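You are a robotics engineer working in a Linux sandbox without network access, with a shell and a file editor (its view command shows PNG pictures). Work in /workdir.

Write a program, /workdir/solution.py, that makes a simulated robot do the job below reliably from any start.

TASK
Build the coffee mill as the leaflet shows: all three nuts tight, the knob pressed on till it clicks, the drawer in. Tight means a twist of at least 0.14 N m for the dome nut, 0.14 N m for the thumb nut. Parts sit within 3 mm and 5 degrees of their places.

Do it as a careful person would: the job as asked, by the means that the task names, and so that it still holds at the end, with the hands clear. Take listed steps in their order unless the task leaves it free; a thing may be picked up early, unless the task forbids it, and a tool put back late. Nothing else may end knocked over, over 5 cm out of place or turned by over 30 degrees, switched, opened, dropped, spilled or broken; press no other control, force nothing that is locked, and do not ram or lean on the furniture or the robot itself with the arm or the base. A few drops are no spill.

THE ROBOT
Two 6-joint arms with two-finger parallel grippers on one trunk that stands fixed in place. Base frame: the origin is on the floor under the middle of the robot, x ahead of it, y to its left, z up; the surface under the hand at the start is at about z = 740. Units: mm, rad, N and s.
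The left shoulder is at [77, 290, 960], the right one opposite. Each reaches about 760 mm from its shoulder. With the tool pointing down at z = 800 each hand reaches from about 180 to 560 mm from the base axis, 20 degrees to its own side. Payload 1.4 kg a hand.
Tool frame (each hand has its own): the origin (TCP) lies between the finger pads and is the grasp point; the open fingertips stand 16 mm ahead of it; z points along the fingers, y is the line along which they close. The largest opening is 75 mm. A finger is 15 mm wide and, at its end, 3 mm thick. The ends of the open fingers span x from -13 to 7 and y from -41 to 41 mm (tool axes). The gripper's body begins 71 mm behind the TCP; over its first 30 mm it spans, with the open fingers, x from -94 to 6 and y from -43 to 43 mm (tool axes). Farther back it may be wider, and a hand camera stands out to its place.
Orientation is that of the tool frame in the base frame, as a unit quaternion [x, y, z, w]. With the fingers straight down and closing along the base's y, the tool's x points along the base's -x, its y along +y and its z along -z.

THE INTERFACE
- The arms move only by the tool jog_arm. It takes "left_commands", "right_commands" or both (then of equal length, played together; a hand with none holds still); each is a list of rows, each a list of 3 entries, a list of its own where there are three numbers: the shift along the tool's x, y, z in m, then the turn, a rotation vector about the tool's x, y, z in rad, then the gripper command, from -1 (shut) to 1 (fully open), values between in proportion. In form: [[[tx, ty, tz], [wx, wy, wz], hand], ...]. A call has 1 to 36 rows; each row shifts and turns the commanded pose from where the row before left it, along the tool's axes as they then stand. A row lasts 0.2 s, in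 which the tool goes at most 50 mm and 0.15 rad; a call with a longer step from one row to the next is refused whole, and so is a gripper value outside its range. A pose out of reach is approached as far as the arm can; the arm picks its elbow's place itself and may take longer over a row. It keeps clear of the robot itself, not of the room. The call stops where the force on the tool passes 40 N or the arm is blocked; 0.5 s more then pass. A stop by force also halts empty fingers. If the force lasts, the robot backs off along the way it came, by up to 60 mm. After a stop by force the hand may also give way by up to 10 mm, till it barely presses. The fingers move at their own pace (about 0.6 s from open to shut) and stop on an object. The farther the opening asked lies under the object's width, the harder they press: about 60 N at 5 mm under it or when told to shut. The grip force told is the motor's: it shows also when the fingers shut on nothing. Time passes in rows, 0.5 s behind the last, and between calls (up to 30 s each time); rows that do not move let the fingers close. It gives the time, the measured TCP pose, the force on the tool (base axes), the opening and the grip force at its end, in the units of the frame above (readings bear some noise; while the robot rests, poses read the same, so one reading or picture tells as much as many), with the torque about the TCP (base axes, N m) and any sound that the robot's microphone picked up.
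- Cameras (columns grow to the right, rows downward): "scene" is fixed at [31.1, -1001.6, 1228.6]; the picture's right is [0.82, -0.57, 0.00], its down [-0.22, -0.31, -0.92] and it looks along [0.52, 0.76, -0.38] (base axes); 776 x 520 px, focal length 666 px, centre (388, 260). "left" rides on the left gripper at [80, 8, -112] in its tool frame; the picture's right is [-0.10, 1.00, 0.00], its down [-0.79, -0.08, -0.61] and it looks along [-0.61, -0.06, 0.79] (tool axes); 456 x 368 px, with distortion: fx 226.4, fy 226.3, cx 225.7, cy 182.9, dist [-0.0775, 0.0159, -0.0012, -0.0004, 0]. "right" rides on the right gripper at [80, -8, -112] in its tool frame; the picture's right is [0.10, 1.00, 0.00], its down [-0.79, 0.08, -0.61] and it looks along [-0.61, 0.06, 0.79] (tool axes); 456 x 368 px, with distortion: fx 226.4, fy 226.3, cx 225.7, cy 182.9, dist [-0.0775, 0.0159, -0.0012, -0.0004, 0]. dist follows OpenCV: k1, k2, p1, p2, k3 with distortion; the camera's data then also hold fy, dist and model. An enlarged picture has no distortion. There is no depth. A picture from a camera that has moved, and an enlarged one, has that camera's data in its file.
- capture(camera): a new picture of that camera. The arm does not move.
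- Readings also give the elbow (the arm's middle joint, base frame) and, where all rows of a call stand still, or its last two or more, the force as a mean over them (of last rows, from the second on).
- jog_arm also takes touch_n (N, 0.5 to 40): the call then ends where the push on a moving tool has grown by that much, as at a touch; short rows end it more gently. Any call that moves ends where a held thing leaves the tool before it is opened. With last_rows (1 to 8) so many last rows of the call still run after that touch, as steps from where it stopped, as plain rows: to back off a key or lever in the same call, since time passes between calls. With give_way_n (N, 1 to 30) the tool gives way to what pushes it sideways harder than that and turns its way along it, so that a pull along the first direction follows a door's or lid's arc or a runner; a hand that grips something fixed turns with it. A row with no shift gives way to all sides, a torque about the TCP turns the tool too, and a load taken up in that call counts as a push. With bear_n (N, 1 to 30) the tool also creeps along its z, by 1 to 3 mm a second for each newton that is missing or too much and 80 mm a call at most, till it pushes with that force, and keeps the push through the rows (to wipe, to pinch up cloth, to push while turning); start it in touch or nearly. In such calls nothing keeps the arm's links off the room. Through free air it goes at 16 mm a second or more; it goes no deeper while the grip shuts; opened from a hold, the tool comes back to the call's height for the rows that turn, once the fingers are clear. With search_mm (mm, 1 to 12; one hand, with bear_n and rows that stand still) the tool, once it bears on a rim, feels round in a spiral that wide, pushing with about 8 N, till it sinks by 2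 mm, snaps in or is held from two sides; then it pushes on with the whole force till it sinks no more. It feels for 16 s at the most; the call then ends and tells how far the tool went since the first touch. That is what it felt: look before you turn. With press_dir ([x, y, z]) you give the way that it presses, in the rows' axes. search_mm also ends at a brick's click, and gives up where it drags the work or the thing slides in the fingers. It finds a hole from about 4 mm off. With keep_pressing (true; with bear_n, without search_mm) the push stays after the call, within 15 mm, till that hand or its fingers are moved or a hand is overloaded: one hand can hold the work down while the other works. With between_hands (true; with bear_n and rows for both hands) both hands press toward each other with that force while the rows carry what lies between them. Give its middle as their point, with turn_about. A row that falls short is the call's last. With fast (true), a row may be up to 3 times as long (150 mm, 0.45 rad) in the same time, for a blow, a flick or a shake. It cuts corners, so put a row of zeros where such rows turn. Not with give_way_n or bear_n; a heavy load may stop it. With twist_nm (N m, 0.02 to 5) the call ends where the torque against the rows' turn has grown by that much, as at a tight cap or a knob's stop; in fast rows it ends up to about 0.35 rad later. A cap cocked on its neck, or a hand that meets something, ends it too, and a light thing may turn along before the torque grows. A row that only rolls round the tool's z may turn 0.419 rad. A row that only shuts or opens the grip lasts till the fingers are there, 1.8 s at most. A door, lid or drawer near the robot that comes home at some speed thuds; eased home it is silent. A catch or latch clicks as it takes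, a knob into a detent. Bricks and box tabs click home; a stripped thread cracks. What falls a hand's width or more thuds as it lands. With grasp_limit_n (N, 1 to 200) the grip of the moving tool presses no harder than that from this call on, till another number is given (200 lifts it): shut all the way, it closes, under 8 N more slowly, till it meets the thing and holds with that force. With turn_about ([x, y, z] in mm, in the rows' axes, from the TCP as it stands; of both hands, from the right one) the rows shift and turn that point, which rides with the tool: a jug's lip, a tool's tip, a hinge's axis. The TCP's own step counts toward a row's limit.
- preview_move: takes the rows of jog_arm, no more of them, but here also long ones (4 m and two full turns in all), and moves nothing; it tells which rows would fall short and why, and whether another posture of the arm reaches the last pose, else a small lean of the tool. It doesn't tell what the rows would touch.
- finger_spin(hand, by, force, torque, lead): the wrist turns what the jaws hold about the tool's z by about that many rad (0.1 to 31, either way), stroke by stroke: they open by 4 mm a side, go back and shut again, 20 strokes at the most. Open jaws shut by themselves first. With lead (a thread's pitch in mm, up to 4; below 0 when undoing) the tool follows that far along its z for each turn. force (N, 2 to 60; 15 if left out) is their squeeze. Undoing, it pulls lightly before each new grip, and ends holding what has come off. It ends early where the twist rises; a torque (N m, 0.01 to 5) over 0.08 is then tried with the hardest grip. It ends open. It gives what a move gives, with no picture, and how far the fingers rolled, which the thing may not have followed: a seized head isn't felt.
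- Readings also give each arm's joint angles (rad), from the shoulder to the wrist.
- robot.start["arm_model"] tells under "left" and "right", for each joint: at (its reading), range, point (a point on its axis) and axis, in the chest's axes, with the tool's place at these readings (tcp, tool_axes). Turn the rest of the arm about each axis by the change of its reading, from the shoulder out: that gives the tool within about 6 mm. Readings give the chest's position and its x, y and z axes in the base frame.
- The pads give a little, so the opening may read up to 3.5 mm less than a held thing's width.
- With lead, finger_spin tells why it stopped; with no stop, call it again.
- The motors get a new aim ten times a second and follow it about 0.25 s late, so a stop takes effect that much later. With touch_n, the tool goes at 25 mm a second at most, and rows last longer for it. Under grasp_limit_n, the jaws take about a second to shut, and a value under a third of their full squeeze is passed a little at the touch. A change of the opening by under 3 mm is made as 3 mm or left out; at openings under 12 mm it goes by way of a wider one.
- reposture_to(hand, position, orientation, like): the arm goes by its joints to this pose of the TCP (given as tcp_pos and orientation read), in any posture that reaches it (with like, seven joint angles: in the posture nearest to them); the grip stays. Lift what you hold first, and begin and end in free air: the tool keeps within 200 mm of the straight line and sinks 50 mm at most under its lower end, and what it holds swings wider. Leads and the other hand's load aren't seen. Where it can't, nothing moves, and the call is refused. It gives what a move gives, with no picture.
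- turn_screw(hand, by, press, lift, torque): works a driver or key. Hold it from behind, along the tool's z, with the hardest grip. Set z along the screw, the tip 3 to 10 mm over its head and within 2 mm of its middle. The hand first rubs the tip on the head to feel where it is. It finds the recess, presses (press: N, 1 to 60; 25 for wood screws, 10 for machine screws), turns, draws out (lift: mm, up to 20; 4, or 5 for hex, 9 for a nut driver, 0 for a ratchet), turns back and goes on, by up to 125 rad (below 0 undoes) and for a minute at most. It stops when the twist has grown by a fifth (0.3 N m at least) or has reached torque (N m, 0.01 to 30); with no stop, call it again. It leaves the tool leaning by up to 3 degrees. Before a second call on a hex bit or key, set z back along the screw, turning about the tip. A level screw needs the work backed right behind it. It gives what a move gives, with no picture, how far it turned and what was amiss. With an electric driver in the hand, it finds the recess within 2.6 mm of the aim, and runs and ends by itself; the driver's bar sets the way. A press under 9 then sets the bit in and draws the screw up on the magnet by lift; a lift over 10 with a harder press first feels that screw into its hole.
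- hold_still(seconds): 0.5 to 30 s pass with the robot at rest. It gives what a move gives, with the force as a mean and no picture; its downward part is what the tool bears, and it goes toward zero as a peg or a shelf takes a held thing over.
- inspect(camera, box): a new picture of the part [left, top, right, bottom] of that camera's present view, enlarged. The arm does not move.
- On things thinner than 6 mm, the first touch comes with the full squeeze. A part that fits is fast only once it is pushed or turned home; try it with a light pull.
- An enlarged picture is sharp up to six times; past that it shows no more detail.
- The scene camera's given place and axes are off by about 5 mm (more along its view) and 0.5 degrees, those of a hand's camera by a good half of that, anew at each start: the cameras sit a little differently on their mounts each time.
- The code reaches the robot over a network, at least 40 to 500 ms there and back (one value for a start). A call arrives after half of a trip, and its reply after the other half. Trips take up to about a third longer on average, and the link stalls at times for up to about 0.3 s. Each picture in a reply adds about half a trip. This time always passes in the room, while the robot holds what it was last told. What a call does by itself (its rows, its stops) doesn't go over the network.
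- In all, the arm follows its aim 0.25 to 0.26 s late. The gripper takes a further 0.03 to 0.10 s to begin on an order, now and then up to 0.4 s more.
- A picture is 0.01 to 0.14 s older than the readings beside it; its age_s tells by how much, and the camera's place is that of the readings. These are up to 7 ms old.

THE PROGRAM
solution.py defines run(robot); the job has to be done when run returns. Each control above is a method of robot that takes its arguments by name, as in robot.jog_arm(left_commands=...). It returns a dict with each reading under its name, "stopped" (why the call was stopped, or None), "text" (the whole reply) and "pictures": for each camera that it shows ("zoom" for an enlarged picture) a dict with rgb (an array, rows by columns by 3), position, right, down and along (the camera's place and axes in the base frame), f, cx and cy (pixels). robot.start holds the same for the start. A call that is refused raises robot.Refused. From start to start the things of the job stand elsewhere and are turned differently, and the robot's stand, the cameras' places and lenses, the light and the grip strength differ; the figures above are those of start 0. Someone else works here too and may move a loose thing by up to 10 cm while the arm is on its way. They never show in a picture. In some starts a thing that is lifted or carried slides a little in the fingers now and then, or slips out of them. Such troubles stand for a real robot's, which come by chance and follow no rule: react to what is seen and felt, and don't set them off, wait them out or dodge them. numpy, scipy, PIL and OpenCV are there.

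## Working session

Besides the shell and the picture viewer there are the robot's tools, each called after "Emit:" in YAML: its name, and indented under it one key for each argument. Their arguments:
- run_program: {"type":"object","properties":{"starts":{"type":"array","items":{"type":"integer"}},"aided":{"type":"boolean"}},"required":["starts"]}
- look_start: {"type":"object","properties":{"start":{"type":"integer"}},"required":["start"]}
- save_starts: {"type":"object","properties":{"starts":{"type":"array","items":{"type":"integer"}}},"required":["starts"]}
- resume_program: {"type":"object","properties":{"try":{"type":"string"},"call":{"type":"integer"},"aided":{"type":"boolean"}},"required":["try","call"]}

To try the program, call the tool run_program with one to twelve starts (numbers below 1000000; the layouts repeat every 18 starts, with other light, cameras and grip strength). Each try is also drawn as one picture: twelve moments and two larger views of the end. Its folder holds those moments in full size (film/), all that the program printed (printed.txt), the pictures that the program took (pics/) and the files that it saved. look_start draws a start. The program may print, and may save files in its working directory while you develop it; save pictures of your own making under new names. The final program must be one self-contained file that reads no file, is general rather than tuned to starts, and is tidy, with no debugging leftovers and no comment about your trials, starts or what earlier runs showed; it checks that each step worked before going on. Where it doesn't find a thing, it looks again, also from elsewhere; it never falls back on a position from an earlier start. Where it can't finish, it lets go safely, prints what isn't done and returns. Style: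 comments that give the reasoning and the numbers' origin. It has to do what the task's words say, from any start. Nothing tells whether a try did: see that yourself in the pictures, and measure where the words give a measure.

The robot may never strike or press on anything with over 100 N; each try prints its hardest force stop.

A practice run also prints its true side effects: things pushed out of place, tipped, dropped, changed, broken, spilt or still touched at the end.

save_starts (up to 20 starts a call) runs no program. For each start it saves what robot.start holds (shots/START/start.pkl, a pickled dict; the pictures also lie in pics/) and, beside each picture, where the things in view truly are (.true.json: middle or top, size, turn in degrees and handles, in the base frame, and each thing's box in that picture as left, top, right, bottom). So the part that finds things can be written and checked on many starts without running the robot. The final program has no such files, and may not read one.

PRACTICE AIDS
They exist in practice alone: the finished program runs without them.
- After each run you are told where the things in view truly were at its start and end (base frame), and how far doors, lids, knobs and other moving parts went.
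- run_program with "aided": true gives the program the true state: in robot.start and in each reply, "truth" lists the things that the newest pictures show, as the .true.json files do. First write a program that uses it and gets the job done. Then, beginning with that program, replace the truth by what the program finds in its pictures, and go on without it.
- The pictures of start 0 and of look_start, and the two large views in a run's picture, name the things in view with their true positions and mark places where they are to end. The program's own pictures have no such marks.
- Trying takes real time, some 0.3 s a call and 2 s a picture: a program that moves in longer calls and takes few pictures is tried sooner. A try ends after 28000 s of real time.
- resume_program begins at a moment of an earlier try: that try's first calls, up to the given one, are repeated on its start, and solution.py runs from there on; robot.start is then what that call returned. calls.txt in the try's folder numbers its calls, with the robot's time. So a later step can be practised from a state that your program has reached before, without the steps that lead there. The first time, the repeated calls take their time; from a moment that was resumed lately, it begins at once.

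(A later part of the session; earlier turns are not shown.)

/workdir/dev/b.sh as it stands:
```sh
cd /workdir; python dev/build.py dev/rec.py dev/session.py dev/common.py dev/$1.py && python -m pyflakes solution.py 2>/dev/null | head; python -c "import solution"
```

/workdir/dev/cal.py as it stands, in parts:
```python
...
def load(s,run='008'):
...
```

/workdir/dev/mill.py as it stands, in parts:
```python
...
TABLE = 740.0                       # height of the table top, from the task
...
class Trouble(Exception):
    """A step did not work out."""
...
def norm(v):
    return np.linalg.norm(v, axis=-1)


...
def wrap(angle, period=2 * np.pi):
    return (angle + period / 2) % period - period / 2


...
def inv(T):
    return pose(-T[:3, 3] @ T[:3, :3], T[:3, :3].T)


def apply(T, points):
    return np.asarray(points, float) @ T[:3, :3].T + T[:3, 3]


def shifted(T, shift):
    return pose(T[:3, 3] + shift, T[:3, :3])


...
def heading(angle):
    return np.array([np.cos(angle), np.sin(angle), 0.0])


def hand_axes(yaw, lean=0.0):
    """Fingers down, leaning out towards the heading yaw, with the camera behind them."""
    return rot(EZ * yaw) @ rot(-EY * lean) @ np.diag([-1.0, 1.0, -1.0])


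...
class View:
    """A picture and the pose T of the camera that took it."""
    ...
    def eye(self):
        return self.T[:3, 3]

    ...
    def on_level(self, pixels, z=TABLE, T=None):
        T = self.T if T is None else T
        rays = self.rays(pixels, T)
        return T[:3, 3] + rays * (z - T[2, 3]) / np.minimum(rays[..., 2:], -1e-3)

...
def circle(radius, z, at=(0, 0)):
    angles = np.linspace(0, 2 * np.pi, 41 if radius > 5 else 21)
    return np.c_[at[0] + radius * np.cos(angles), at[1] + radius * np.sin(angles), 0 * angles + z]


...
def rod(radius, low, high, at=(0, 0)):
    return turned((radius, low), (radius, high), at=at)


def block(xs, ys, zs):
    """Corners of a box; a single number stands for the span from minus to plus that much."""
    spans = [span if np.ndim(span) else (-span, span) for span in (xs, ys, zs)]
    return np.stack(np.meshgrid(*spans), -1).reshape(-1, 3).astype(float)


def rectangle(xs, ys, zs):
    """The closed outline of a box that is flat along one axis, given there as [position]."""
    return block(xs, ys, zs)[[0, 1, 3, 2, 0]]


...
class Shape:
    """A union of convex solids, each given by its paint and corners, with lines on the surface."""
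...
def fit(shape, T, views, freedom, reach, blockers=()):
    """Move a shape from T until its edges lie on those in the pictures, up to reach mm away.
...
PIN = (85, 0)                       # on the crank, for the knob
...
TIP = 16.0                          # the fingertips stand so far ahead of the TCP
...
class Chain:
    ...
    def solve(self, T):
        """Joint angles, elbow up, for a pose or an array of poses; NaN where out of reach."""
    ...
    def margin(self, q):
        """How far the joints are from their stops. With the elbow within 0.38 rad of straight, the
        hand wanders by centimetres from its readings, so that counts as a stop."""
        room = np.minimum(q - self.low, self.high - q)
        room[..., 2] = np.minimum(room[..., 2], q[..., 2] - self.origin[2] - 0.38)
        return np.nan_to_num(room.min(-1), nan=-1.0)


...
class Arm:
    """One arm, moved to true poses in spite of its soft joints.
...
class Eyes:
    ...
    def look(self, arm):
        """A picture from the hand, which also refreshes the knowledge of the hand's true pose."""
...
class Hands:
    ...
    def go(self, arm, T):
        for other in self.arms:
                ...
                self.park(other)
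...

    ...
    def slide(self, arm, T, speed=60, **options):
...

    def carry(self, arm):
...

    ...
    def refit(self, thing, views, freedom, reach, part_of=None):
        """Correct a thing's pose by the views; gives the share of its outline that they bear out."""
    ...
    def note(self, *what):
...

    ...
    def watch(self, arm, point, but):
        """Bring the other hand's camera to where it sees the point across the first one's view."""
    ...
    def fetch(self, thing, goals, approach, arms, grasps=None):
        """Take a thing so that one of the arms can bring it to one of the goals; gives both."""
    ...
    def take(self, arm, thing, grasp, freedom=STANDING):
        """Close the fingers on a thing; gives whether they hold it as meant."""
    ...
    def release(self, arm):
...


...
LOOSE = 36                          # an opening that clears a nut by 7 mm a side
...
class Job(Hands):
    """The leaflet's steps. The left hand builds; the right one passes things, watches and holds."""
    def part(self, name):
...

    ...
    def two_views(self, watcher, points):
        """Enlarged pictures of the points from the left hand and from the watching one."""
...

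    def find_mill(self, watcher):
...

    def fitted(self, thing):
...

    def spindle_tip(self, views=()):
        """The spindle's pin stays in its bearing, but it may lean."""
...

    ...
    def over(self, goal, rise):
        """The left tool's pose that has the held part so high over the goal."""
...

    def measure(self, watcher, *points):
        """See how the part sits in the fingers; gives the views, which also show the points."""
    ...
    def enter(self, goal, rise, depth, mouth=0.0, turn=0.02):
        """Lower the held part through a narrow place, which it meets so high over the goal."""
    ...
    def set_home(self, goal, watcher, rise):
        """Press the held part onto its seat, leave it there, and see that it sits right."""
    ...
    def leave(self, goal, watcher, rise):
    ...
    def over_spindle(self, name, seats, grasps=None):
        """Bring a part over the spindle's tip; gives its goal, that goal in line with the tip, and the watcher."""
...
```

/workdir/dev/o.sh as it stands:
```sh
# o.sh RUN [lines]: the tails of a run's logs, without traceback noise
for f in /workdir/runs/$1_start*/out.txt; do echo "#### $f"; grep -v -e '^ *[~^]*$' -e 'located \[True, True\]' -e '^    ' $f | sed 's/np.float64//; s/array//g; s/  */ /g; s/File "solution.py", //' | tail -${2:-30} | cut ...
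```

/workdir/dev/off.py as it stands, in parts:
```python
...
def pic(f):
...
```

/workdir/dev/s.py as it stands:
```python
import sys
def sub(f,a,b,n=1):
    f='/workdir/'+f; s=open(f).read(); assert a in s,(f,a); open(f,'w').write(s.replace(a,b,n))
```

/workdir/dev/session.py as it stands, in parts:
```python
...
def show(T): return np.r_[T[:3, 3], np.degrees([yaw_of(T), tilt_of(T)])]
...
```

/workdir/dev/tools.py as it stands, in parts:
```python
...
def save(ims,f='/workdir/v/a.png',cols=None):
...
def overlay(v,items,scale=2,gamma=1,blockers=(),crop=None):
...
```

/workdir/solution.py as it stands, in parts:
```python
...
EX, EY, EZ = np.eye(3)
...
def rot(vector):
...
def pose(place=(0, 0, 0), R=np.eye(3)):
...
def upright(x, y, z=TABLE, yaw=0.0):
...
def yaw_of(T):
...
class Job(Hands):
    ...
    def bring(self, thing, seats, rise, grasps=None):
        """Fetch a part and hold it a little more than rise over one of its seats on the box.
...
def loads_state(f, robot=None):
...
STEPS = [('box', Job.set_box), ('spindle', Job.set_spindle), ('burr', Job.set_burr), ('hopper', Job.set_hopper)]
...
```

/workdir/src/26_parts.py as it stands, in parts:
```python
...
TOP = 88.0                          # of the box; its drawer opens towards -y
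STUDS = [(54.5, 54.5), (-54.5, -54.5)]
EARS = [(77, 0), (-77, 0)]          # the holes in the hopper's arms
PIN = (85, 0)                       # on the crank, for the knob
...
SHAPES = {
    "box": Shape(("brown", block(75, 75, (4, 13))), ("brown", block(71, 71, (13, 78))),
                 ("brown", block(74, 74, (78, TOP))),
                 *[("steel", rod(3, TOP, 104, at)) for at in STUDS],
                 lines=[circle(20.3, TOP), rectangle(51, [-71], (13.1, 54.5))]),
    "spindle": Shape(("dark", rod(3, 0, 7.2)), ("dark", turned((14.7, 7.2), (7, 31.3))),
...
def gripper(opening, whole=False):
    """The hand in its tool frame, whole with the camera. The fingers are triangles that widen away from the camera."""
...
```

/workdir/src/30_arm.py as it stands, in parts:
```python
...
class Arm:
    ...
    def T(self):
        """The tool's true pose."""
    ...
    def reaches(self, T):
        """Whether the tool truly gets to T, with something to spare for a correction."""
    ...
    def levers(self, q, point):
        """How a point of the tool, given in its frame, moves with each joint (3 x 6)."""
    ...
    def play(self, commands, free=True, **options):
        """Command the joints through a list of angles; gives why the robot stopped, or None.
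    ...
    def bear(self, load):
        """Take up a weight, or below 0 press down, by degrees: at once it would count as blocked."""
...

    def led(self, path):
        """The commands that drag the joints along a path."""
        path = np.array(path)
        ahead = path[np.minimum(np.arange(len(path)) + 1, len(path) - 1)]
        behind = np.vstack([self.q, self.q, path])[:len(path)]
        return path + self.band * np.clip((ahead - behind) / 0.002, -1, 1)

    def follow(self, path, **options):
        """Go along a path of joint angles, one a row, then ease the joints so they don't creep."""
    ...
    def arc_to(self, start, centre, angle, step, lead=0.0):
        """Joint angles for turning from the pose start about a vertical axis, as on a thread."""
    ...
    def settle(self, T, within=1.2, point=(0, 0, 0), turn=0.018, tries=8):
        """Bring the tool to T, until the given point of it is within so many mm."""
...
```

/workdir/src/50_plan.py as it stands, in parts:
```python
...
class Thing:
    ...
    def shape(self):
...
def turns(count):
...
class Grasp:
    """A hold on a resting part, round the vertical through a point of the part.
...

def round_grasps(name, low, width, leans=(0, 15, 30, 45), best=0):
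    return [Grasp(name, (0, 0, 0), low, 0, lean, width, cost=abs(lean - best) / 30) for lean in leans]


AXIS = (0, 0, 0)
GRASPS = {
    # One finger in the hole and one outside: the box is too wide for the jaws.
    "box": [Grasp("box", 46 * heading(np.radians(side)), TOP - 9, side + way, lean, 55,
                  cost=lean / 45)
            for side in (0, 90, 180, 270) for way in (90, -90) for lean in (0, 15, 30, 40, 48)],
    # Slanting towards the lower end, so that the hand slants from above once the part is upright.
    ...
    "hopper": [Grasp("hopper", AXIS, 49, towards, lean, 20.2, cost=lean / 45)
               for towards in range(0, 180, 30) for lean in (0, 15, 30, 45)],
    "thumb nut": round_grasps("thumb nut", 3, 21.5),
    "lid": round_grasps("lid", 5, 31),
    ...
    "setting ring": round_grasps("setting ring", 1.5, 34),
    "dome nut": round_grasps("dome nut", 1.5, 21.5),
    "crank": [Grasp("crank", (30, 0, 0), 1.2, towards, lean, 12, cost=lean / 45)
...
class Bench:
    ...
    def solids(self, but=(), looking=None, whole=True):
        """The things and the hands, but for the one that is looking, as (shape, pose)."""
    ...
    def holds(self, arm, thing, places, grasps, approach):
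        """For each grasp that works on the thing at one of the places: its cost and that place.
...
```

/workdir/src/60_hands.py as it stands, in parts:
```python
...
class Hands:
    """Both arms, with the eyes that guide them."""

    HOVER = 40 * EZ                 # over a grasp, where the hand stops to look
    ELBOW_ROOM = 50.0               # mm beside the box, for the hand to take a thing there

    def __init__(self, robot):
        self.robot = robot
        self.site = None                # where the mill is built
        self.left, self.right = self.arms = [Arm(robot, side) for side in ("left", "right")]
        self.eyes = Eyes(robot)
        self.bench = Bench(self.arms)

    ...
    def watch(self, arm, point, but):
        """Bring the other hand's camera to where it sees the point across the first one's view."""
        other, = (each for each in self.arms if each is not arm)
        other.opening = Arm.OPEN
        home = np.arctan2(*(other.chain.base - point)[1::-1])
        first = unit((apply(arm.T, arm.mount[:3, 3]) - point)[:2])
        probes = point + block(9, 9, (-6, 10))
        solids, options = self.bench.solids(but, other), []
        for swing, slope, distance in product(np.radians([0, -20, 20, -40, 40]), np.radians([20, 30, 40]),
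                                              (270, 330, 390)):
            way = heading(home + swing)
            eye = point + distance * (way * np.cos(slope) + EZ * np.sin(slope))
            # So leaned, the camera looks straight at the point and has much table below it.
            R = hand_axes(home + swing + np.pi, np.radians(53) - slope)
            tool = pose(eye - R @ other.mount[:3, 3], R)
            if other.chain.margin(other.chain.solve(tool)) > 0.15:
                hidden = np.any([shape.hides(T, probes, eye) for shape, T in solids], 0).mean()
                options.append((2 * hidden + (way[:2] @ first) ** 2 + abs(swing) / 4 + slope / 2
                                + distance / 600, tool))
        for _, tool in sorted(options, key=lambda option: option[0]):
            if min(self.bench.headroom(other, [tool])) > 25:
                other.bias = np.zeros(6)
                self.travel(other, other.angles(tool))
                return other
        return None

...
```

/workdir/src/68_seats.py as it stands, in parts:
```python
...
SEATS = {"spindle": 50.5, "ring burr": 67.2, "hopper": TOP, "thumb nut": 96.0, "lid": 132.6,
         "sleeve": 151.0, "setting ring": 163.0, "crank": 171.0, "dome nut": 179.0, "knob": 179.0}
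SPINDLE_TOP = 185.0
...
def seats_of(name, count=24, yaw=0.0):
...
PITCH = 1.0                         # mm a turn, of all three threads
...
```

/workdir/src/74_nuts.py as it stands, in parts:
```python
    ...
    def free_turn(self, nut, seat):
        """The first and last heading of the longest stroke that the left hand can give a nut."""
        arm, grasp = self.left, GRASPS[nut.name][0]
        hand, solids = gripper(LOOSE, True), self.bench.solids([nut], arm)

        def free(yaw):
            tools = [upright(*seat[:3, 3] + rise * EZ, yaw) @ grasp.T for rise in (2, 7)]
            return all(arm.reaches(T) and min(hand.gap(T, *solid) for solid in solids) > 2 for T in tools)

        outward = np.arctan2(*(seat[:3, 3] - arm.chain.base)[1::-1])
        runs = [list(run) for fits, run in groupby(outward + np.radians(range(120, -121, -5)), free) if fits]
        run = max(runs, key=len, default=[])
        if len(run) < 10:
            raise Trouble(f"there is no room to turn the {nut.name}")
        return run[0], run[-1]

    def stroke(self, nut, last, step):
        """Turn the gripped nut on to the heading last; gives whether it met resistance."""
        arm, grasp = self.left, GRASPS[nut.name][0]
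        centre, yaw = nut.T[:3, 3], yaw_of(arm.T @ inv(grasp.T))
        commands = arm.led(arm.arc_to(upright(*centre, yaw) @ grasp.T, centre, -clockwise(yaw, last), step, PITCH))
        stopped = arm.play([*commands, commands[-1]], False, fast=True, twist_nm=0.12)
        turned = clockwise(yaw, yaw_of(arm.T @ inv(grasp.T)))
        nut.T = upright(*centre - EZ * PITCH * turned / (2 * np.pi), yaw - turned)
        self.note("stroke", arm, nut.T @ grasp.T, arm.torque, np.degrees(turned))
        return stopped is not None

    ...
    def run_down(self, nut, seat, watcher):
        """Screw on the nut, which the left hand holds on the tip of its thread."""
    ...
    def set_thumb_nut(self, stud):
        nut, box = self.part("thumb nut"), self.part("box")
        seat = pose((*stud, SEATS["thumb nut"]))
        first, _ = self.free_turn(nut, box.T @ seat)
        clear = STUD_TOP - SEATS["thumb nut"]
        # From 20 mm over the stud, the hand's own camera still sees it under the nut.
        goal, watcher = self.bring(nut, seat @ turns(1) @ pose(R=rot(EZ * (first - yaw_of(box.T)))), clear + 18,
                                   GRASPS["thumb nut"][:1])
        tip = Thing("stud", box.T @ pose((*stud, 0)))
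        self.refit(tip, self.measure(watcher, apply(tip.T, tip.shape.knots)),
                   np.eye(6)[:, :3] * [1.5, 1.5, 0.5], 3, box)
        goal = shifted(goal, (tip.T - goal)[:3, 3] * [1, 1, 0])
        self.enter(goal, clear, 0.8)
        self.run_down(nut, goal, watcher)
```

View /workdir/v/a.png

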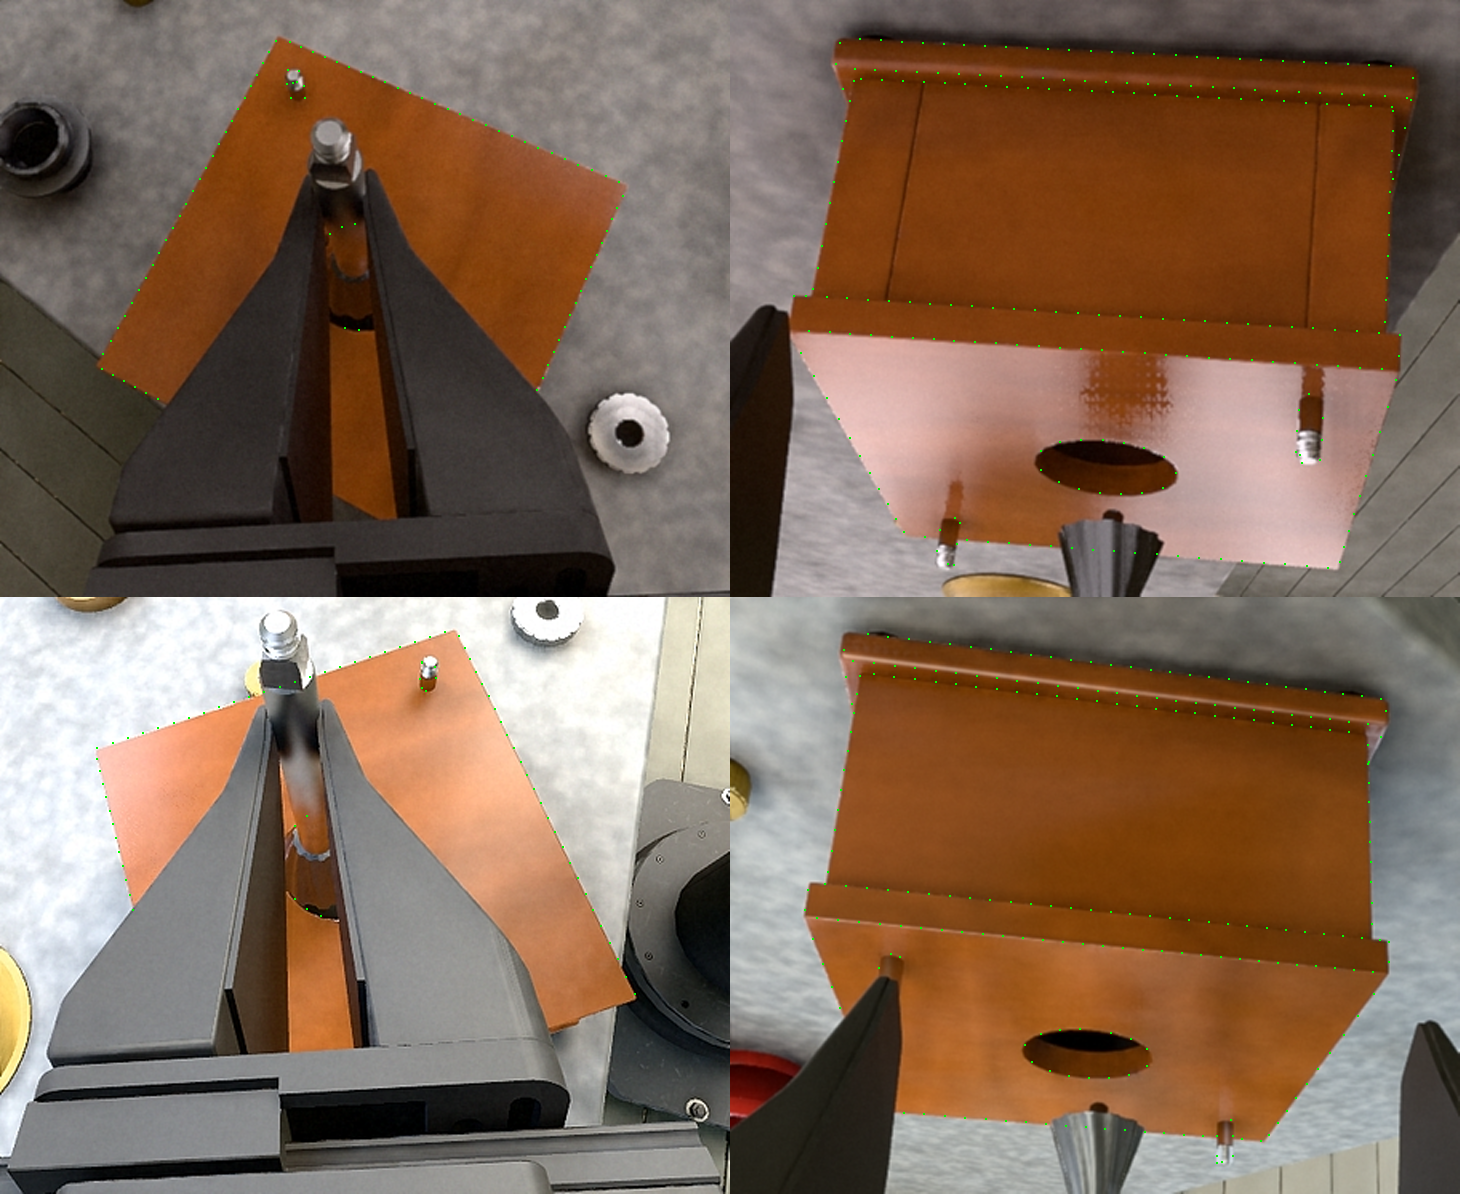

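```bash
cd /workdir; python - <<'E'
import sys; sys.path.insert(0,'dev')
from s import sub
f='src/26_parts.py'
sub(f,'[(54.5, 54.5), (-54.5, -54.5)]','[(54.2, 54.2), (-54.2, -54.2)]')
sub(f,'[(77, 0), (-77, 0)] ','[(76.7, 0), (-76.7, 0)] ')
sub(f,'''block(75, 75, (4, 13))), ("brown", block(71, 71, (13, 78))),
                 ("brown", block(74, 74, (78, TOP))),''','''block(74, 74, (3.2, FLOOR))), ("brown", block(69.8, 69.8, (FLOOR, 78.5))),
                 ("brown", block(73, 73, (78.5, TOP))),''')
sub(f,'lines=[circle(20.3, TOP), rectangle(51, [-71], (13.1, 54.5))]','lines=[circle(20, TOP), rectangle(51, [-69.8], (FLOOR + 0.1, 54))]')
sub(f,'STUDS =','FLOOR = 12.5                        # of the drawer\'s opening\nSTUDS =')
sub('src/50_plan.py','46 * heading(np.radians(side)), TOP - 9, side + way, lean, 55,','46.5 * heading(np.radians(side)), TOP - 9, side + way, lean, 53.7,')
sub('src/60_hands.py','''            if other.chain.margin(other.chain.solve(tool)) > 0.15:
''','''            aside = norm((apply(tool, gripper(Arm.OPEN).knots) - point)[:, :2]).min()
            if other.chain.margin(other.chain.solve(tool)) > 0.15 and aside > self.SWEEP:
''')
sub('src/60_hands.py','''    ELBOW_ROOM =''','''    SWEEP = 135.0                   # mm round the TCP that a turning hand needs, and some to spare
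    ELBOW_ROOM =''')
sub('src/74_nuts.py','''        hand, solids = gripper(LOOSE, True), self.bench.solids([nut], arm)
''','''        hand, solids = gripper(LOOSE, True), self.bench.solids([nut], arm)
        if self.right.held is None:     # then it will make way
            solids.pop()
''')
E
sh dev/b.sh e8
```

```text
(no output)
```

Emit:
resume_program:
  try: "024_start7"
  call: 294
  aided: true

```text
start 7: the program ran to its end; ended at 411 s after 0 calls; force stops 0; side effects: none; picture: runs/026_start7/film.png
truly, at the start (base frame, mm): mill box middle [542.0, 114.0, 792.0], turned -156.0 degrees; burr spindle middle [321.0, 416.0, 749.0], turned 124.0 degrees; ring burr middle [317.0, 269.0, 756.0], turned 11.0 degrees; mill hopper middle [566.0, 450.0, 771.0], turned 81.0 degrees; hopper lid middle [363.0, 526.0, 748.0], turned 166.0 degrees; spacer sleeve middle [488.0, 302.0, 746.0], turned 36.0 degrees; grind setting ring middle [374.0, -39.0, 744.0], turned 65.0 degrees; mill crank middle [412.0, -155.0, 752.0], turned 141.0 degrees; grounds drawer middle [569.0, -87.0, 760.0], turned -93.0 degrees; thumb nut middle [382.0, 119.0, 746.0], turned 59.0 degrees; thumb nut middle [337.0, 132.0, 746.0], turned 69.0 degrees; dome nut middle [302.0, -209.0, 749.0], turned 65.0 degrees; crank knob middle [389.0, -268.0, 753.0], turned 171.0 degrees
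truly, at the end (base frame, mm): mill box middle [351.0, 91.0, 792.0], turned -170.0 degrees; burr spindle middle [351.0, 91.0, 858.0], turned 119.0 degrees; ring burr middle [351.0, 92.0, 824.0], turned -126.0 degrees; mill hopper middle [352.0, 91.0, 860.0], turned 55.0 degrees; hopper lid middle [363.0, 526.0, 748.0], turned 166.0 degrees; spacer sleeve middle [488.0, 302.0, 746.0], turned 36.0 degrees; grind setting ring middle [374.0, -39.0, 744.0], turned 65.0 degrees; mill crank middle [412.0, -155.0, 752.0], turned 141.0 degrees; grounds drawer middle [569.0, -87.0, 760.0], turned -93.0 degrees; thumb nut middle [419.0, 297.0, 746.0], turned 119.0 degrees; thumb nut middle [420.0, 386.0, 746.0], turned 124.0 degrees; dome nut middle [302.0, -209.0, 749.0], turned 65.0 degrees; crank knob middle [389.0, -268.0, 753.0], turned 171.0 degrees
```

```bash
cd /workdir; sh dev/o.sh 026 300 200 | cut -c1-170 | head -70
```

```text
#### /workdir/runs/026_start7/out.txt
resumed from /workdir/runs/024_start7/ck_0294_hopper.pkl
[294 411s] plan thumb nut 4 0 relay None cpu 7
Traceback (most recent call last):
millmod.Trouble: no grasp was found for the thumb nut
```

```bash
cd /workdir; export OMP_NUM_THREADS=1 OPENBLAS_NUM_THREADS=1; python - <<'E'
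import sys; sys.path.insert(0,'dev')
from s import sub
sub('src/50_plan.py','''def round_grasps(name, low, width, leans=(0, 15, 30, 45), best=0):
    return [Grasp(name, (0, 0, 0), low, 0, lean, width, cost=abs(lean - best) / 30) for lean in leans]
''','''def round_grasps(name, low, width, leans=(0, 15, 30, 40, 47), spare=9.0):
    return [Grasp(name, (0, 0, 0), low, 0, lean, width, spare, abs(lean) / 30) for lean in leans]
''')
sub('src/50_plan.py','round_grasps("thumb nut", 3, 21.5)','round_grasps("thumb nut", 3, 21.5, spare=7)')
sub('src/50_plan.py','round_grasps("dome nut", 1.5, 21.5)','round_grasps("dome nut", 2, 21.5, spare=7)')
sub('src/74_nuts.py','''        goal, watcher = self.bring(nut, seat @ turns(1) @ pose(R=rot(EZ * (first - yaw_of(box.T)))), clear + 18,
                                   GRASPS["thumb nut"][:1])
''','''        seats = np.array([seat @ upright(0, 0, 0, first - yaw_of(box.T) - less) for less in (0.1, 0.3)])
        goal, watcher = self.bring(nut, seats, clear + 18, GRASPS["thumb nut"][:1])
''')
E
sh dev/b.sh e8; cat > dev/dry.py <<'E'
# dry.py CHECKPOINT STEP: plans a step up to its first robot call
from off import *
import solution, traceback
class Stop(Exception): pass
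class Fake:
    n=0; t=0
    def __getattr__(s,k): raise Stop(k)
solution.dbg=print
job,n,t=loads_state(sys.argv[1], Fake())
for name in sys.argv[2:]:
    try: dict(STEPS)[name](job)
    except Stop as e: print(name,'->',e)
E
python dev/dry.py runs/024_start7/ck_0294_hopper.pkl nut0 nut1 lid
```

```text
[0 0s] plan thumb nut 5 1 direct (np.float64(1.55), 'left', 0, array([420.26, 300.29, 740.  ,  -0.18,   0.  ]), '->', array([307.73,  30.83, 836.  , -34.55,   0.  ])) cpu 1
nut0 -> jog_arm
[0 0s] plan thumb nut 5 1 direct (np.float64(1.46), 'left', 0, array([420.26, 300.29, 740.  ,  -0.18,   0.  ]), '->', array([395.78, 156.32, 836.  ,  79.67,   0.  ])) cpu 1
nut1 -> jog_arm
[0 0s] plan lid 5 5 direct (np.float64(1.43), 'left', 0, array([364.43, 530.15, 740.  ,  30.95,   0.  ]), '->', array([ 351.76,   93.58,  872.6 , -110.05,    0.  ])) cpu 2
lid -> jog_arm
```

```bash
cd /workdir; export OMP_NUM_THREADS=1 OPENBLAS_NUM_THREADS=1; cat > src/76_top.py <<'E'

    # The crank, its nut and its knob

    def look_over(self, point):
        """Bring the empty left hand's camera nearly over a point of the mill; gives the watcher."""
        arm = self.left
        outward = np.arctan2(*(point - arm.chain.base)[1::-1])
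        arm.opening = Arm.OPEN
        self.go(arm, pose(point + 35 * heading(outward) + 45 * EZ, hand_axes(outward)))
        watcher = self.watch(arm, point, [])
        self.find_mill(watcher)
        return watcher

    def find_square(self):
        """The turn from the box's x to the nearest flat of the spindle's square."""
        spindle, box = self.part("spindle"), self.part("box")
        watcher = self.look_over(self.spindle_tip())
        self.spindle_tip(self.two_views(watcher, [self.spindle_tip(), self.spindle_tip() - 25 * EZ]))
        square = Thing("square", spindle.T)
        views = self.two_views(watcher, apply(square.T, square.shape.knots))
        tries = [fit(square.shape, spindle.T @ upright(0, 0, 0, yaw), views,
                     np.diag([0.4, 0.4, 0.4, 0, 0, 0.1]), 0.8) for yaw in np.radians(range(0, 90, 6))]
        self.note("squares", [(round(np.degrees(wrap(yaw_of(T) - yaw_of(box.T), np.pi / 2)), 1), round(float(b), 2)) for T, b in tries])
        square.T, borne = max(tries, key=lambda entry: entry[1])
        self.note("refit", square, square.T, borne, views, [])
        return wrap(yaw_of(square.T) - yaw_of(box.T), np.pi / 2)

    def swing_crank(self):
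        """With the left hand on the crank or its knob, turn it to where the leaflet shows it."""
        arm, crank = self.left, self.part("crank")
        angle = wrap(yaw_of(self.part("box").T) - yaw_of(crank.T))
        if abs(angle) > 0.03:
            grip = inv(arm.T) @ crank.T
            arm.follow(arm.arc_to(arm.T, crank.T[:3, 3], angle, 0.05), free=False)
            crank.T = upright(*crank.T[:3, 3], yaw_of(arm.T @ grip))
            self.carry(arm)
            self.note("swung", arm, arm.T, np.degrees([angle, wrap(yaw_of(self.part("box").T) - yaw_of(crank.T))]))

    def set_crank(self):
        arm, box = self.left, self.part("box")
        yaw = self.find_square()
        grasps = [grasp for grasp in GRASPS["crank"] if arm.reaches(box.T @ seats_of("crank")[0] @ grasp.T)]
        _, in_line, watcher = self.over_spindle("crank", seats_of("crank", 1, yaw), grasps)
        clear = SPINDLE_TOP - SEATS["crank"]
        self.enter(in_line, clear, clear - 4, turn=0.015)
        self.slide(arm, self.over(in_line, 1), 30, free=False)
        self.swing_crank()
        self.set_home(upright(*in_line[:3, 3], yaw_of(box.T)), watcher, clear + 10)

    def hold_crank(self):
        """The right hand holds the crank's pin, nearly level so as to stay under the left one."""
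        arm, crank = self.right, self.part("crank")
        ways = [(cost + grasp.cost, grasp) for grasp in STEADY for cost, _ in self.bench.holds(
            arm, crank, crank.T[None], [grasp], -40 * (crank.T @ grasp.T)[:3, 2]).values()]
        if not ways:
            raise Trouble("the crank cannot be held")
        arm.grasp = min(ways, key=lambda way: way[0])[1]
        arm.opening, tool = arm.grasp.opening, crank.T @ arm.grasp.T
        self.note("steady", STEADY.index(arm.grasp), len(ways))
        self.go(arm, shifted(tool, -40 * tool[:3, 2]))
        self.eyes.look(arm)
        self.slide(arm, shifted(tool, 4 * tool[:3, 2]), 30)
        arm.settle(shifted(tool, 4 * tool[:3, 2]), 2.5, turn=0.04)
        self.grip(arm, 0)
        self.note("shut", arm, tool)
        arm.held, arm.hold = crank, inv(arm.T) @ crank.T
        if arm.width < 2:
            raise Trouble("the right hand has missed the crank")

    def let_go_of_crank(self):
        arm = self.right
        arm.play([arm.q], False)
        self.release(arm)
        self.slide(arm, shifted(arm.T, -50 * arm.T[:3, 2]))

    def set_dome_nut(self):
        nut, box, crank = self.part("dome nut"), self.part("box"), self.part("crank")
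        outward = np.arctan2(*(box.T[:3, 3] - self.left.chain.base)[1::-1])
        seats = seats_of("dome nut", 1, outward + 1.2 - yaw_of(box.T))
        _, in_line, watcher = self.over_spindle("dome nut", seats, GRASPS["dome nut"][:1])
        self.find_crank(watcher)
        self.enter(in_line, SPINDLE_TOP - SEATS["dome nut"], 0.8)
        self.hold_crank()
        self.run_down(nut, in_line, None)
        self.let_go_of_crank()

    def find_crank(self, watcher):
        crank = self.part("crank")
        views = self.two_views(watcher, apply(crank.T, crank.shape.knots))
        self.refit(crank, views, np.diag([0.7, 0.7, 0.7, 0.01, 0.01, 0.1]), 8)
        self.fitted(crank)

    def set_knob(self):
        arm, knob, crank = self.left, self.part("knob"), self.part("crank")
        self.find_crank(self.look_over(crank.middle + 20 * EZ))
        seat = pose((*PIN, SEATS["knob"] - SEATS["crank"]))
        goal, watcher = self.bring(knob, crank.seat @ seat @ turns(24), PIN_LENGTH + 12)
        self.find_crank(watcher)
        self.measure(watcher)
        goal = upright(*(crank.T @ seat)[:3, 3], yaw_of(goal))
        self.enter(goal, PIN_LENGTH, 6)
        self.slide(arm, self.over(goal, 0), 20, free=False)
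        arm.bear(-3)
        self.note("pressed", arm, self.over(goal, 0))
        self.leave(goal, watcher, 30)

    def press_knob(self):
        """Take the knob from above and press it home."""
        arm, knob, crank = self.left, self.part("knob"), self.part("crank")
        outward = np.arctan2(*(knob.middle - arm.chain.base)[1::-1])
        knob.T = upright(*knob.T[:3, 3], outward)
        if not self.take(arm, knob, PRESS):
            raise Trouble("the knob was missed")
        arm.load_point = apply(arm.hold, (0, 0, 28))
        for force in (12, 20, 28, 36):
            clicked = arm.push(force)
            self.carry(arm)
            self.note("push", arm, knob.T @ PRESS.T, force, (inv(crank.T) @ knob.T)[:3, 3])
            if clicked:
                break
        self.swing_crank()
        self.leave(crank.T @ pose((*PIN, 8)), None, 30)

    # The drawer

    def set_drawer(self):
        arm, drawer, box = self.left, self.part("drawer"), self.part("box")
        home = pose((0, -69.8, FLOOR))

        def out(distance, rise=0.0):
            return box.T @ shifted(home, (0, -distance, rise))

        self.fetch(drawer, out(38, 2)[None], -95 * box.T[:3, 1], [arm], GRASPS["drawer"][:8])
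        self.go(arm, out(135, 25) @ inv(arm.hold))
        watcher = self.watch(arm, out(30, 50)[:3, 3], [drawer])
        self.find_mill(watcher)
        self.measure(watcher)
        self.slide(arm, out(128, 4) @ inv(arm.hold), 40, free=False)
        self.measure(watcher)
        arm.settle(out(124, 3.5) @ inv(arm.hold), 1.2, apply(arm.hold, (0, 116, 0)), 0.012)
        self.note("before", arm, out(124, 3.5) @ inv(arm.hold))
        for distance, rise in ((100, 3), (38, 1.5)):
            self.slide(arm, out(distance, rise) @ inv(arm.hold), 25, free=False)
            self.note("drawer", arm, out(distance, rise) @ inv(arm.hold))
        if norm((drawer.T - out(38))[:3, 3]) > 12:
            raise Trouble("the drawer does not go in")
        self.release(arm)
        self.slide(arm, shifted(arm.T, 45 * EZ - 5 * box.T[:3, 1]))
        drawer.T = out(-(inv(out(0)) @ drawer.T)[1, 3])
        self.find_drawer(watcher)

    def find_drawer(self, watcher):
        drawer, box = self.part("drawer"), self.part("box")
        along = np.c_[np.r_[10 * box.T[:3, 1], 0, 0, 0], np.diag([1.5, 1.5, 0.5, 0, 0, 0.015])]
        self.refit(drawer, self.two_views(watcher, apply(drawer.T, block(56, (-30, 0), (0, 41)))), along, 6)
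        self.fitted(drawer)
        self.note("drawer at", drawer.seat)

    def shut_drawer(self):
        arm, drawer, box = self.left, self.part("drawer"), self.part("box")
        inwards = box.T[:3, 1]
        R = hand_axes(yaw_of(box.T) + np.pi / 2, np.radians(40))
        face = apply(drawer.T, (0, -28.5, 20))
        way = -69.8 - drawer.seat[1, 3]
        tool = pose(face - R @ (-3, 0, TIP), R)
        arm.opening = 0
        self.go(arm, shifted(tool, -15 * inwards))
        self.eyes.look(arm)
        arm.settle(shifted(tool, -10 * inwards), 2)
        self.slide(arm, shifted(tool, (way - 6) * inwards), 25, free=False)
        self.note("pushed", arm, shifted(tool, way * inwards))
        self.slide(arm, shifted(tool, (way + 5) * inwards), 8, free=False)
        self.note("pushed", arm, shifted(tool, way * inwards))
        drawer.seat[1, 3] += (arm.T - tool)[:3, 3] @ inwards
        self.slide(arm, shifted(arm.T, -30 * inwards + 30 * EZ), free=False)
        self.find_mill(None)
        self.find_drawer(None)
E
cat >> src/68_seats.py <<'E'
PIN_LENGTH = 16.0

STEADY = [Grasp("crank", (*PIN, 0), 11, 180 + aside, lean, 5.8, 13, abs(aside) / 40 + (85 - lean) / 20, True)
          for aside in range(-60, 61, 15) for lean in (65, 75, 85)]
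# At this lean the wrist stands straight over the fingertips, so pressing doesn't bend it.
PRESS = Grasp("knob", AXIS, 22, 0, 10, 30, fitted=True)
E
python - <<'E'
import sys; sys.path.insert(0,'dev')
from s import sub
sub('src/30_arm.py','''    def led(self, path):''','''    def push(self, force):
        """Press down with a force and let up again, all in one call; gives whether it clicked."""
        extra = -force * self.levers(self.q, self.load_point)[2] / self.STIFFNESS
        self.play([self.command + part * extra for part in
                   (0.2, 0.4, 0.6, 0.75, 0.9, 1, 1, 1, 1, 0.75, 0.5, 0.25, 0)], False)
        return "click" in self.reply["text"]

    def led(self, path):''')
sub('src/74_nuts.py','''        nut.T = upright(*centre - EZ * PITCH * turned / (2 * np.pi), yaw - turned)
''','''        nut.T = upright(*centre - EZ * PITCH * turned / (2 * np.pi), yaw - turned)
''')
sub('src/50_plan.py','for towards in range(0, 180, 30) for lean in (0, 15, 30, 45)]','for towards in range(0, 180, 30) for lean in (0, 15, 30, 45, 55, 62)]')
E
cat >> dev/e8.py <<'E'
STEPS += [('crank', Job.set_crank), ('dome', Job.set_dome_nut), ('knob', Job.set_knob), ('press', Job.press_knob), ('drawer', Job.set_drawer), ('shut', Job.shut_drawer)]
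E
sh dev/b.sh e8; cat > dev/t8.py <<'E'
from off import *
job,n,t=loads_state('runs/024_start7/ck_0294_hopper.pkl', None)
crank=job.part('crank'); box=job.part('box'); arm=job.right
for reach,b in ((365,-35),(365,-15),(380,-45),(400,0),(340,-25)):
    site=upright(*(job.left.chain.base+reach*heading(np.radians(b)))[:2],TABLE,np.radians(b-135))
    box.T=site; crank.T=site@pose((0,0,171))
    for th in job.bench.things:
        if th.seat is not None: th.T=box.T@th.seat
    job.bench.things=[th for th in job.bench.things if th.seat is not None or th in (box,crank)]
    ways = [(round(cost + grasp.cost,2), STEADY.index(grasp)//3*15-60, (65,75,85)[STEADY.index(grasp)%3]) for grasp in STEADY for cost, _ in job.bench.holds(arm, crank, crank.T[None], [grasp], -40 * (crank.T @ grasp.T)[:3, 2]).values()]
    print(show(site), [tuple(map(float,w)) for w in sorted(ways)[:6]])
    dr=job.bench.holds(job.left, Thing('drawer',site), (site@pose((0,-69.8-38,14.5)))[None], GRASPS['drawer'][:8], -95*site[:3,1]); print('  drawer',[(GRASPS['drawer'].index(g),round(c[0],2)) for g,c in dr.items()])
    dr=job.bench.holds(job.left, Thing('knob',site), site@pose((85,0,179))@turns(24), GRASPS['knob'], 36*EZ); print('  knob',[(GRASPS['knob'].index(g),round(c[0],2)) for g,c in dr.items()])
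E
python dev/t8.py
```

```text
[ 359.09   90.44  740.   -170.      0.  ] [(0.61, 0.0, 85.0), (0.67, 15.0, 85.0), (0.89, 0.0, 75.0), (1.11, 30.0, 85.0), (1.19, 15.0, 75.0), (1.37, 0.0, 65.0)]
  drawer [(4, np.float64(0.33)), (5, np.float64(0.34)), (6, np.float64(0.43)), (7, np.float64(1.48))]
  knob [(0, np.float64(0.34)), (4, np.float64(0.62)), (5, np.float64(0.42)), (6, np.float64(0.44)), (7, np.float64(0.45))]
[ 412.66  205.33  740.   -150.      0.  ] [(0.29, 0.0, 85.0), (0.66, 15.0, 85.0), (0.68, -15.0, 85.0), (0.81, 0.0, 75.0), (1.04, 30.0, 85.0), (1.17, 15.0, 75.0)]
  drawer [(4, np.float64(0.33)), (5, np.float64(0.34)), (6, np.float64(0.43)), (7, np.float64(1.48))]
  knob [(0, np.float64(0.34)), (4, np.float64(0.62)), (5, np.float64(0.42)), (6, np.float64(0.44)), (7, np.float64(0.45))]
[ 328.8   31.1  740.  -180.     0. ] [(1.02, 15.0, 85.0), (1.06, 0.0, 75.0), (1.23, 30.0, 85.0), (1.26, 15.0, 75.0), (1.41, 0.0, 65.0), (1.57, 30.0, 75.0)]
  drawer [(4, np.float64(0.33)), (5, np.float64(0.34)), (6, np.float64(0.43)), (7, np.float64(1.12))]
  knob [(0, np.float64(0.34)), (4, np.float64(0.64)), (5, np.float64(0.43)), (6, np.float64(0.44)), (7, np.float64(0.45))]
[ 460.1  299.8  740.  -135.     0. ] [(0.29, 0.0, 85.0), (0.66, 15.0, 85.0), (0.67, -15.0, 85.0), (0.79, 0.0, 75.0), (1.04, 30.0, 85.0), (1.05, -30.0, 85.0)]
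  drawer [(4, np.float64(0.33)), (5, np.float64(0.34)), (6, np.float64(0.43)), (7, np.float64(0.9))]
  knob [(0, np.float64(0.32)), (4, np.float64(0.64)), (5, np.float64(0.42)), (6, np.float64(0.44)), (7, np.float64(0.45))]
[ 368.24  156.11  740.   -160.      0.  ] [(0.3, 0.0, 85.0), (0.67, 15.0, 85.0), (0.83, 0.0, 75.0), (1.05, 30.0, 85.0), (1.18, 15.0, 75.0), (1.27, -15.0, 85.0)]
  drawer [(4, np.float64(0.33)), (5, np.float64(0.33)), (6, np.float64(0.5))]
  knob [(0, np.float64(0.37)), (4, np.float64(0.56)), (5, np.float64(0.42)), (6, np.float64(0.43)), (7, np.float64(0.44))]
```

Emit:
resume_program:
  try: "024_start7"
  call: 294
  aided: true

```text
start 7: the program ran to its end; ended at 440 s after 12 calls; force stops 0; side effects: cm nut0 is still touched; picture: runs/027_start7/film.png
truly, at the start (base frame, mm): mill box middle [542.0, 114.0, 792.0], turned -156.0 degrees; burr spindle middle [321.0, 416.0, 749.0], turned 124.0 degrees; ring burr middle [317.0, 269.0, 756.0], turned 11.0 degrees; mill hopper middle [566.0, 450.0, 771.0], turned 81.0 degrees; hopper lid middle [363.0, 526.0, 748.0], turned 166.0 degrees; spacer sleeve middle [488.0, 302.0, 746.0], turned 36.0 degrees; grind setting ring middle [374.0, -39.0, 744.0], turned 65.0 degrees; mill crank middle [412.0, -155.0, 752.0], turned 141.0 degrees; grounds drawer middle [569.0, -87.0, 760.0], turned -93.0 degrees; thumb nut middle [382.0, 119.0, 746.0], turned 59.0 degrees; thumb nut middle [337.0, 132.0, 746.0], turned 69.0 degrees; dome nut middle [302.0, -209.0, 749.0], turned 65.0 degrees; crank knob middle [389.0, -268.0, 753.0], turned 171.0 degrees
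truly, at the end (base frame, mm): mill box middle [351.0, 91.0, 792.0], turned -170.0 degrees; burr spindle middle [351.0, 91.0, 858.0], turned 119.0 degrees; ring burr middle [351.0, 92.0, 824.0], turned -126.0 degrees; mill hopper middle [352.0, 91.0, 860.0], turned 55.0 degrees; hopper lid middle [363.0, 526.0, 748.0], turned 166.0 degrees; spacer sleeve middle [488.0, 302.0, 746.0], turned 36.0 degrees; grind setting ring middle [374.0, -39.0, 744.0], turned 65.0 degrees; mill crank middle [412.0, -155.0, 752.0], turned 141.0 degrees; grounds drawer middle [569.0, -87.0, 760.0], turned -93.0 degrees; thumb nut middle [308.0, 26.0, 884.0], turned 84.0 degrees; thumb nut middle [420.0, 386.0, 746.0], turned 124.0 degrees; dome nut middle [302.0, -209.0, 749.0], turned 65.0 degrees; crank knob middle [389.0, -268.0, 753.0], turned 171.0 degrees
```

```bash
cd /workdir; sh dev/o.sh 027 400 200 | cut -c1-160 | head -75
```

```text
#### /workdir/runs/027_start7/out.txt
resumed from /workdir/runs/024_start7/ck_0294_hopper.pkl
[294 411s] plan thumb nut 5 1 direct ((1.55), 'left', 0, ([420.26, 300.29, 740. , -0.18, 0. ]), '->', ([307.73, 30.83, 836. , -34.55, 0. ])) cpu 1
[298 421s] refit thumb nut 0.86 [-0.09 0.12 0. 0. 0. -1.25] at [420.16 300.41 740. -1.43 0. ] snap 1
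[302 427s] shut left [ 0.63 -0.56 0.18 -0.43 -0.59 -0.06] F [-1.7 -0.1 0.2] w 18.6 
[303 428s] borne left [ -0.2 0.03 -39.94 -0. 0.08 -0.01] F [-1.4 0. -0.7] w 18.6 
[304 430s] lifted left [ 0.4 0.16 -2.24 -0.03 0.24 -0. ] F [ 0.5 1.7 -2.1] w 18.6 
Traceback (most recent call last):
millmod.Trouble: the right arm was stopped on its way (out of reach)
```

```bash
cd /workdir; export OMP_NUM_THREADS=1 OPENBLAS_NUM_THREADS=1; cat > dev/lg.py <<'E'
from off import *
log=pickle.load(open(sys.argv[1]+'/log.pkl','rb'))
for n,name,k,r in log:
    if int(sys.argv[2])<=n<=int(sys.argv[3]):
        s=[x for x in('left','right') if x+'_commands' in k]
        if s: s=s[0]; print(n,r['time'],s,len(k[s+'_commands']),r[s+'_tcp_pos'],r[s+'_joint angles'],r[s+'_wrist_force'],r[s+'_wrist_torque'],r[s+'_grip_width'],extra(r)[:600])
        else: print(n,name,k)
E
python dev/lg.py runs/027_start7 304 310; python dev/mont.py v/a.png 1 776 $(ls runs/027_start7/film/* | tail -1)
```

```text
304 430.3 left 7 [421.4, 295.8, 797.4] [-0.019, 0.752, 0.0, 1.552, 0.913, 1.501, -0.012] [0.5, 1.7, -2.1] [0.02, 0.03, 0.01] 18.6 
305 435.2 left 20 [309.9, 38.3, 898.0] [0.75, 0.607, 0.0, 1.372, 1.223, 1.489, 0.175] [0.8, -0.3, 0.3] [-0.02, 0.02, -0.02] 18.6 
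306 439.5 right 24 [190.5, -170.5, 972.1] [0.843, -0.764, 0.0, 2.396, 0.918, 1.684, 0.173] [1.7, 0.6, 2.1] [-0.05, 0.02, -0.07] 75.1 right hand out of reach, approached as far as the arm can: row 18 (row 18: the arm would meet the robot's body; short by 6.0 mm and 0.035 rad)
```

View /workdir/v/a.png

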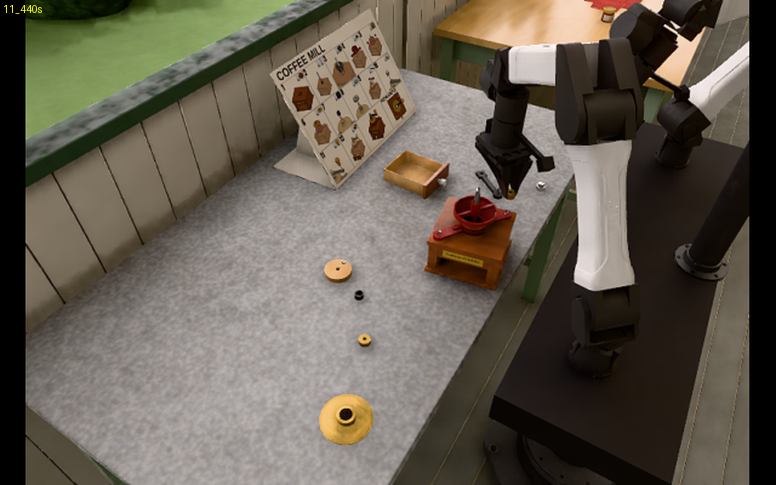

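```bash
cd /workdir; export OMP_NUM_THREADS=1 OPENBLAS_NUM_THREADS=1; cat > dev/t9.py <<'E'
from off import *
from tools import overlay,save
ims=[]
for s in (7,0):
    v=View(pic(f'runs/022_start{s}/pics/004_scene.png'))
    body=Shape((0,block((-200,150),420,(700,760))),(0,rod(60,760,1000,(60,300))),(0,rod(60,760,1000,(60,-300))))
    ims.append(overlay(v,[(body,np.eye(4))],1,0.6))
save(ims,cols=2)
E
python dev/t9.py
```

```text
(no output)
```

View /workdir/v/a.png

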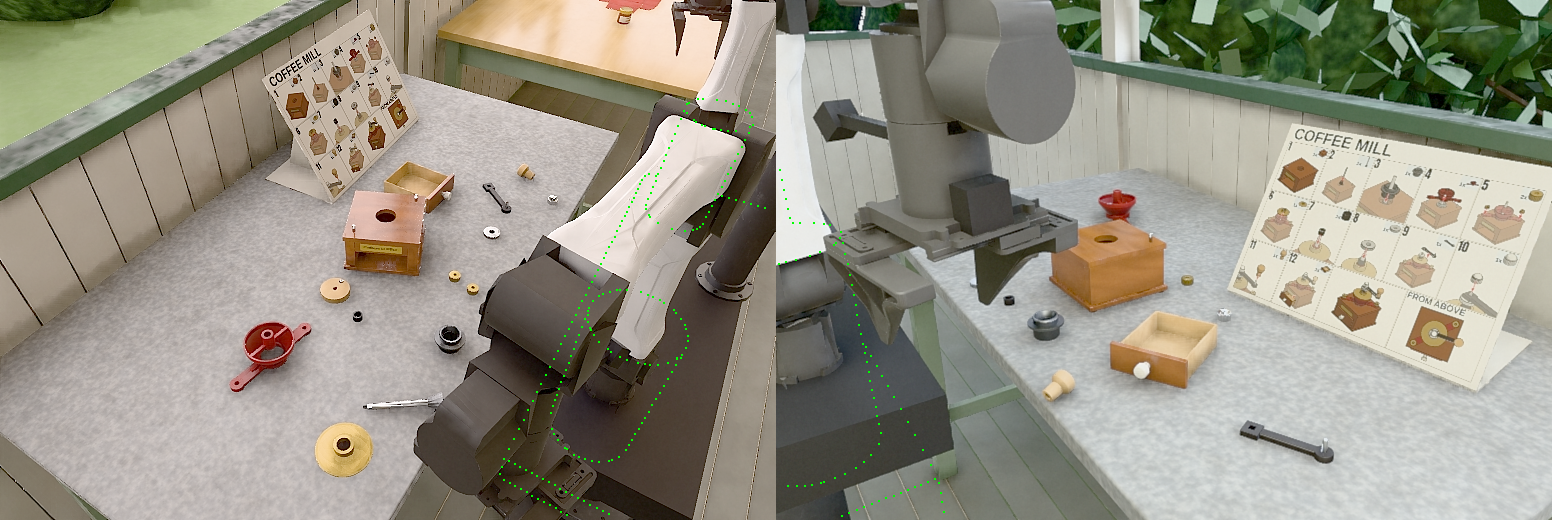

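```bash
cd /workdir; export OMP_NUM_THREADS=1 OPENBLAS_NUM_THREADS=1; cat > dev/t9.py <<'E'
from off import *
v=View(pic(f'runs/022_start7/pics/004_scene.png')); w=View(pic(f'runs/022_start0/pics/004_scene.png'))
for z in (830,850,860,870): print(z, v.on_level(np.array([[612.,388]]),z), w.on_level(np.array([[170.,393],[150,330],[30,370]]),z), v.on_level(np.array([[724.,283]]),z))
print(w.on_level(np.array([[176.,449]]),800))
E
python dev/t9.py
```

```text
830 [[ 52.83 271.91 830.  ]] [[ 179.49 -380.05  830.  ]
 [ 202.96 -227.84  830.  ]
 [  64.81 -246.2   830.  ]] [[-52.87 -44.36 830.  ]]
850 [[ 53.72 287.88 850.  ]] [[ 172.05 -411.24  850.  ]
 [ 194.34 -266.66  850.  ]
 [  63.12 -284.1   850.  ]] [[-49.08 -19.7  850.  ]]
860 [[ 54.16 295.86 860.  ]] [[ 168.32 -426.83  860.  ]
 [ 190.03 -286.07  860.  ]
 [  62.27 -303.05  860.  ]] [[-47.18  -7.37 860.  ]]
870 [[ 54.61 303.85 870.  ]] [[ 164.6  -442.42  870.  ]
 [ 185.72 -305.48  870.  ]
 [  61.43 -322.    870.  ]] [[-45.29   4.96 870.  ]]
[[ 164.29 -434.82  800.  ]]
```

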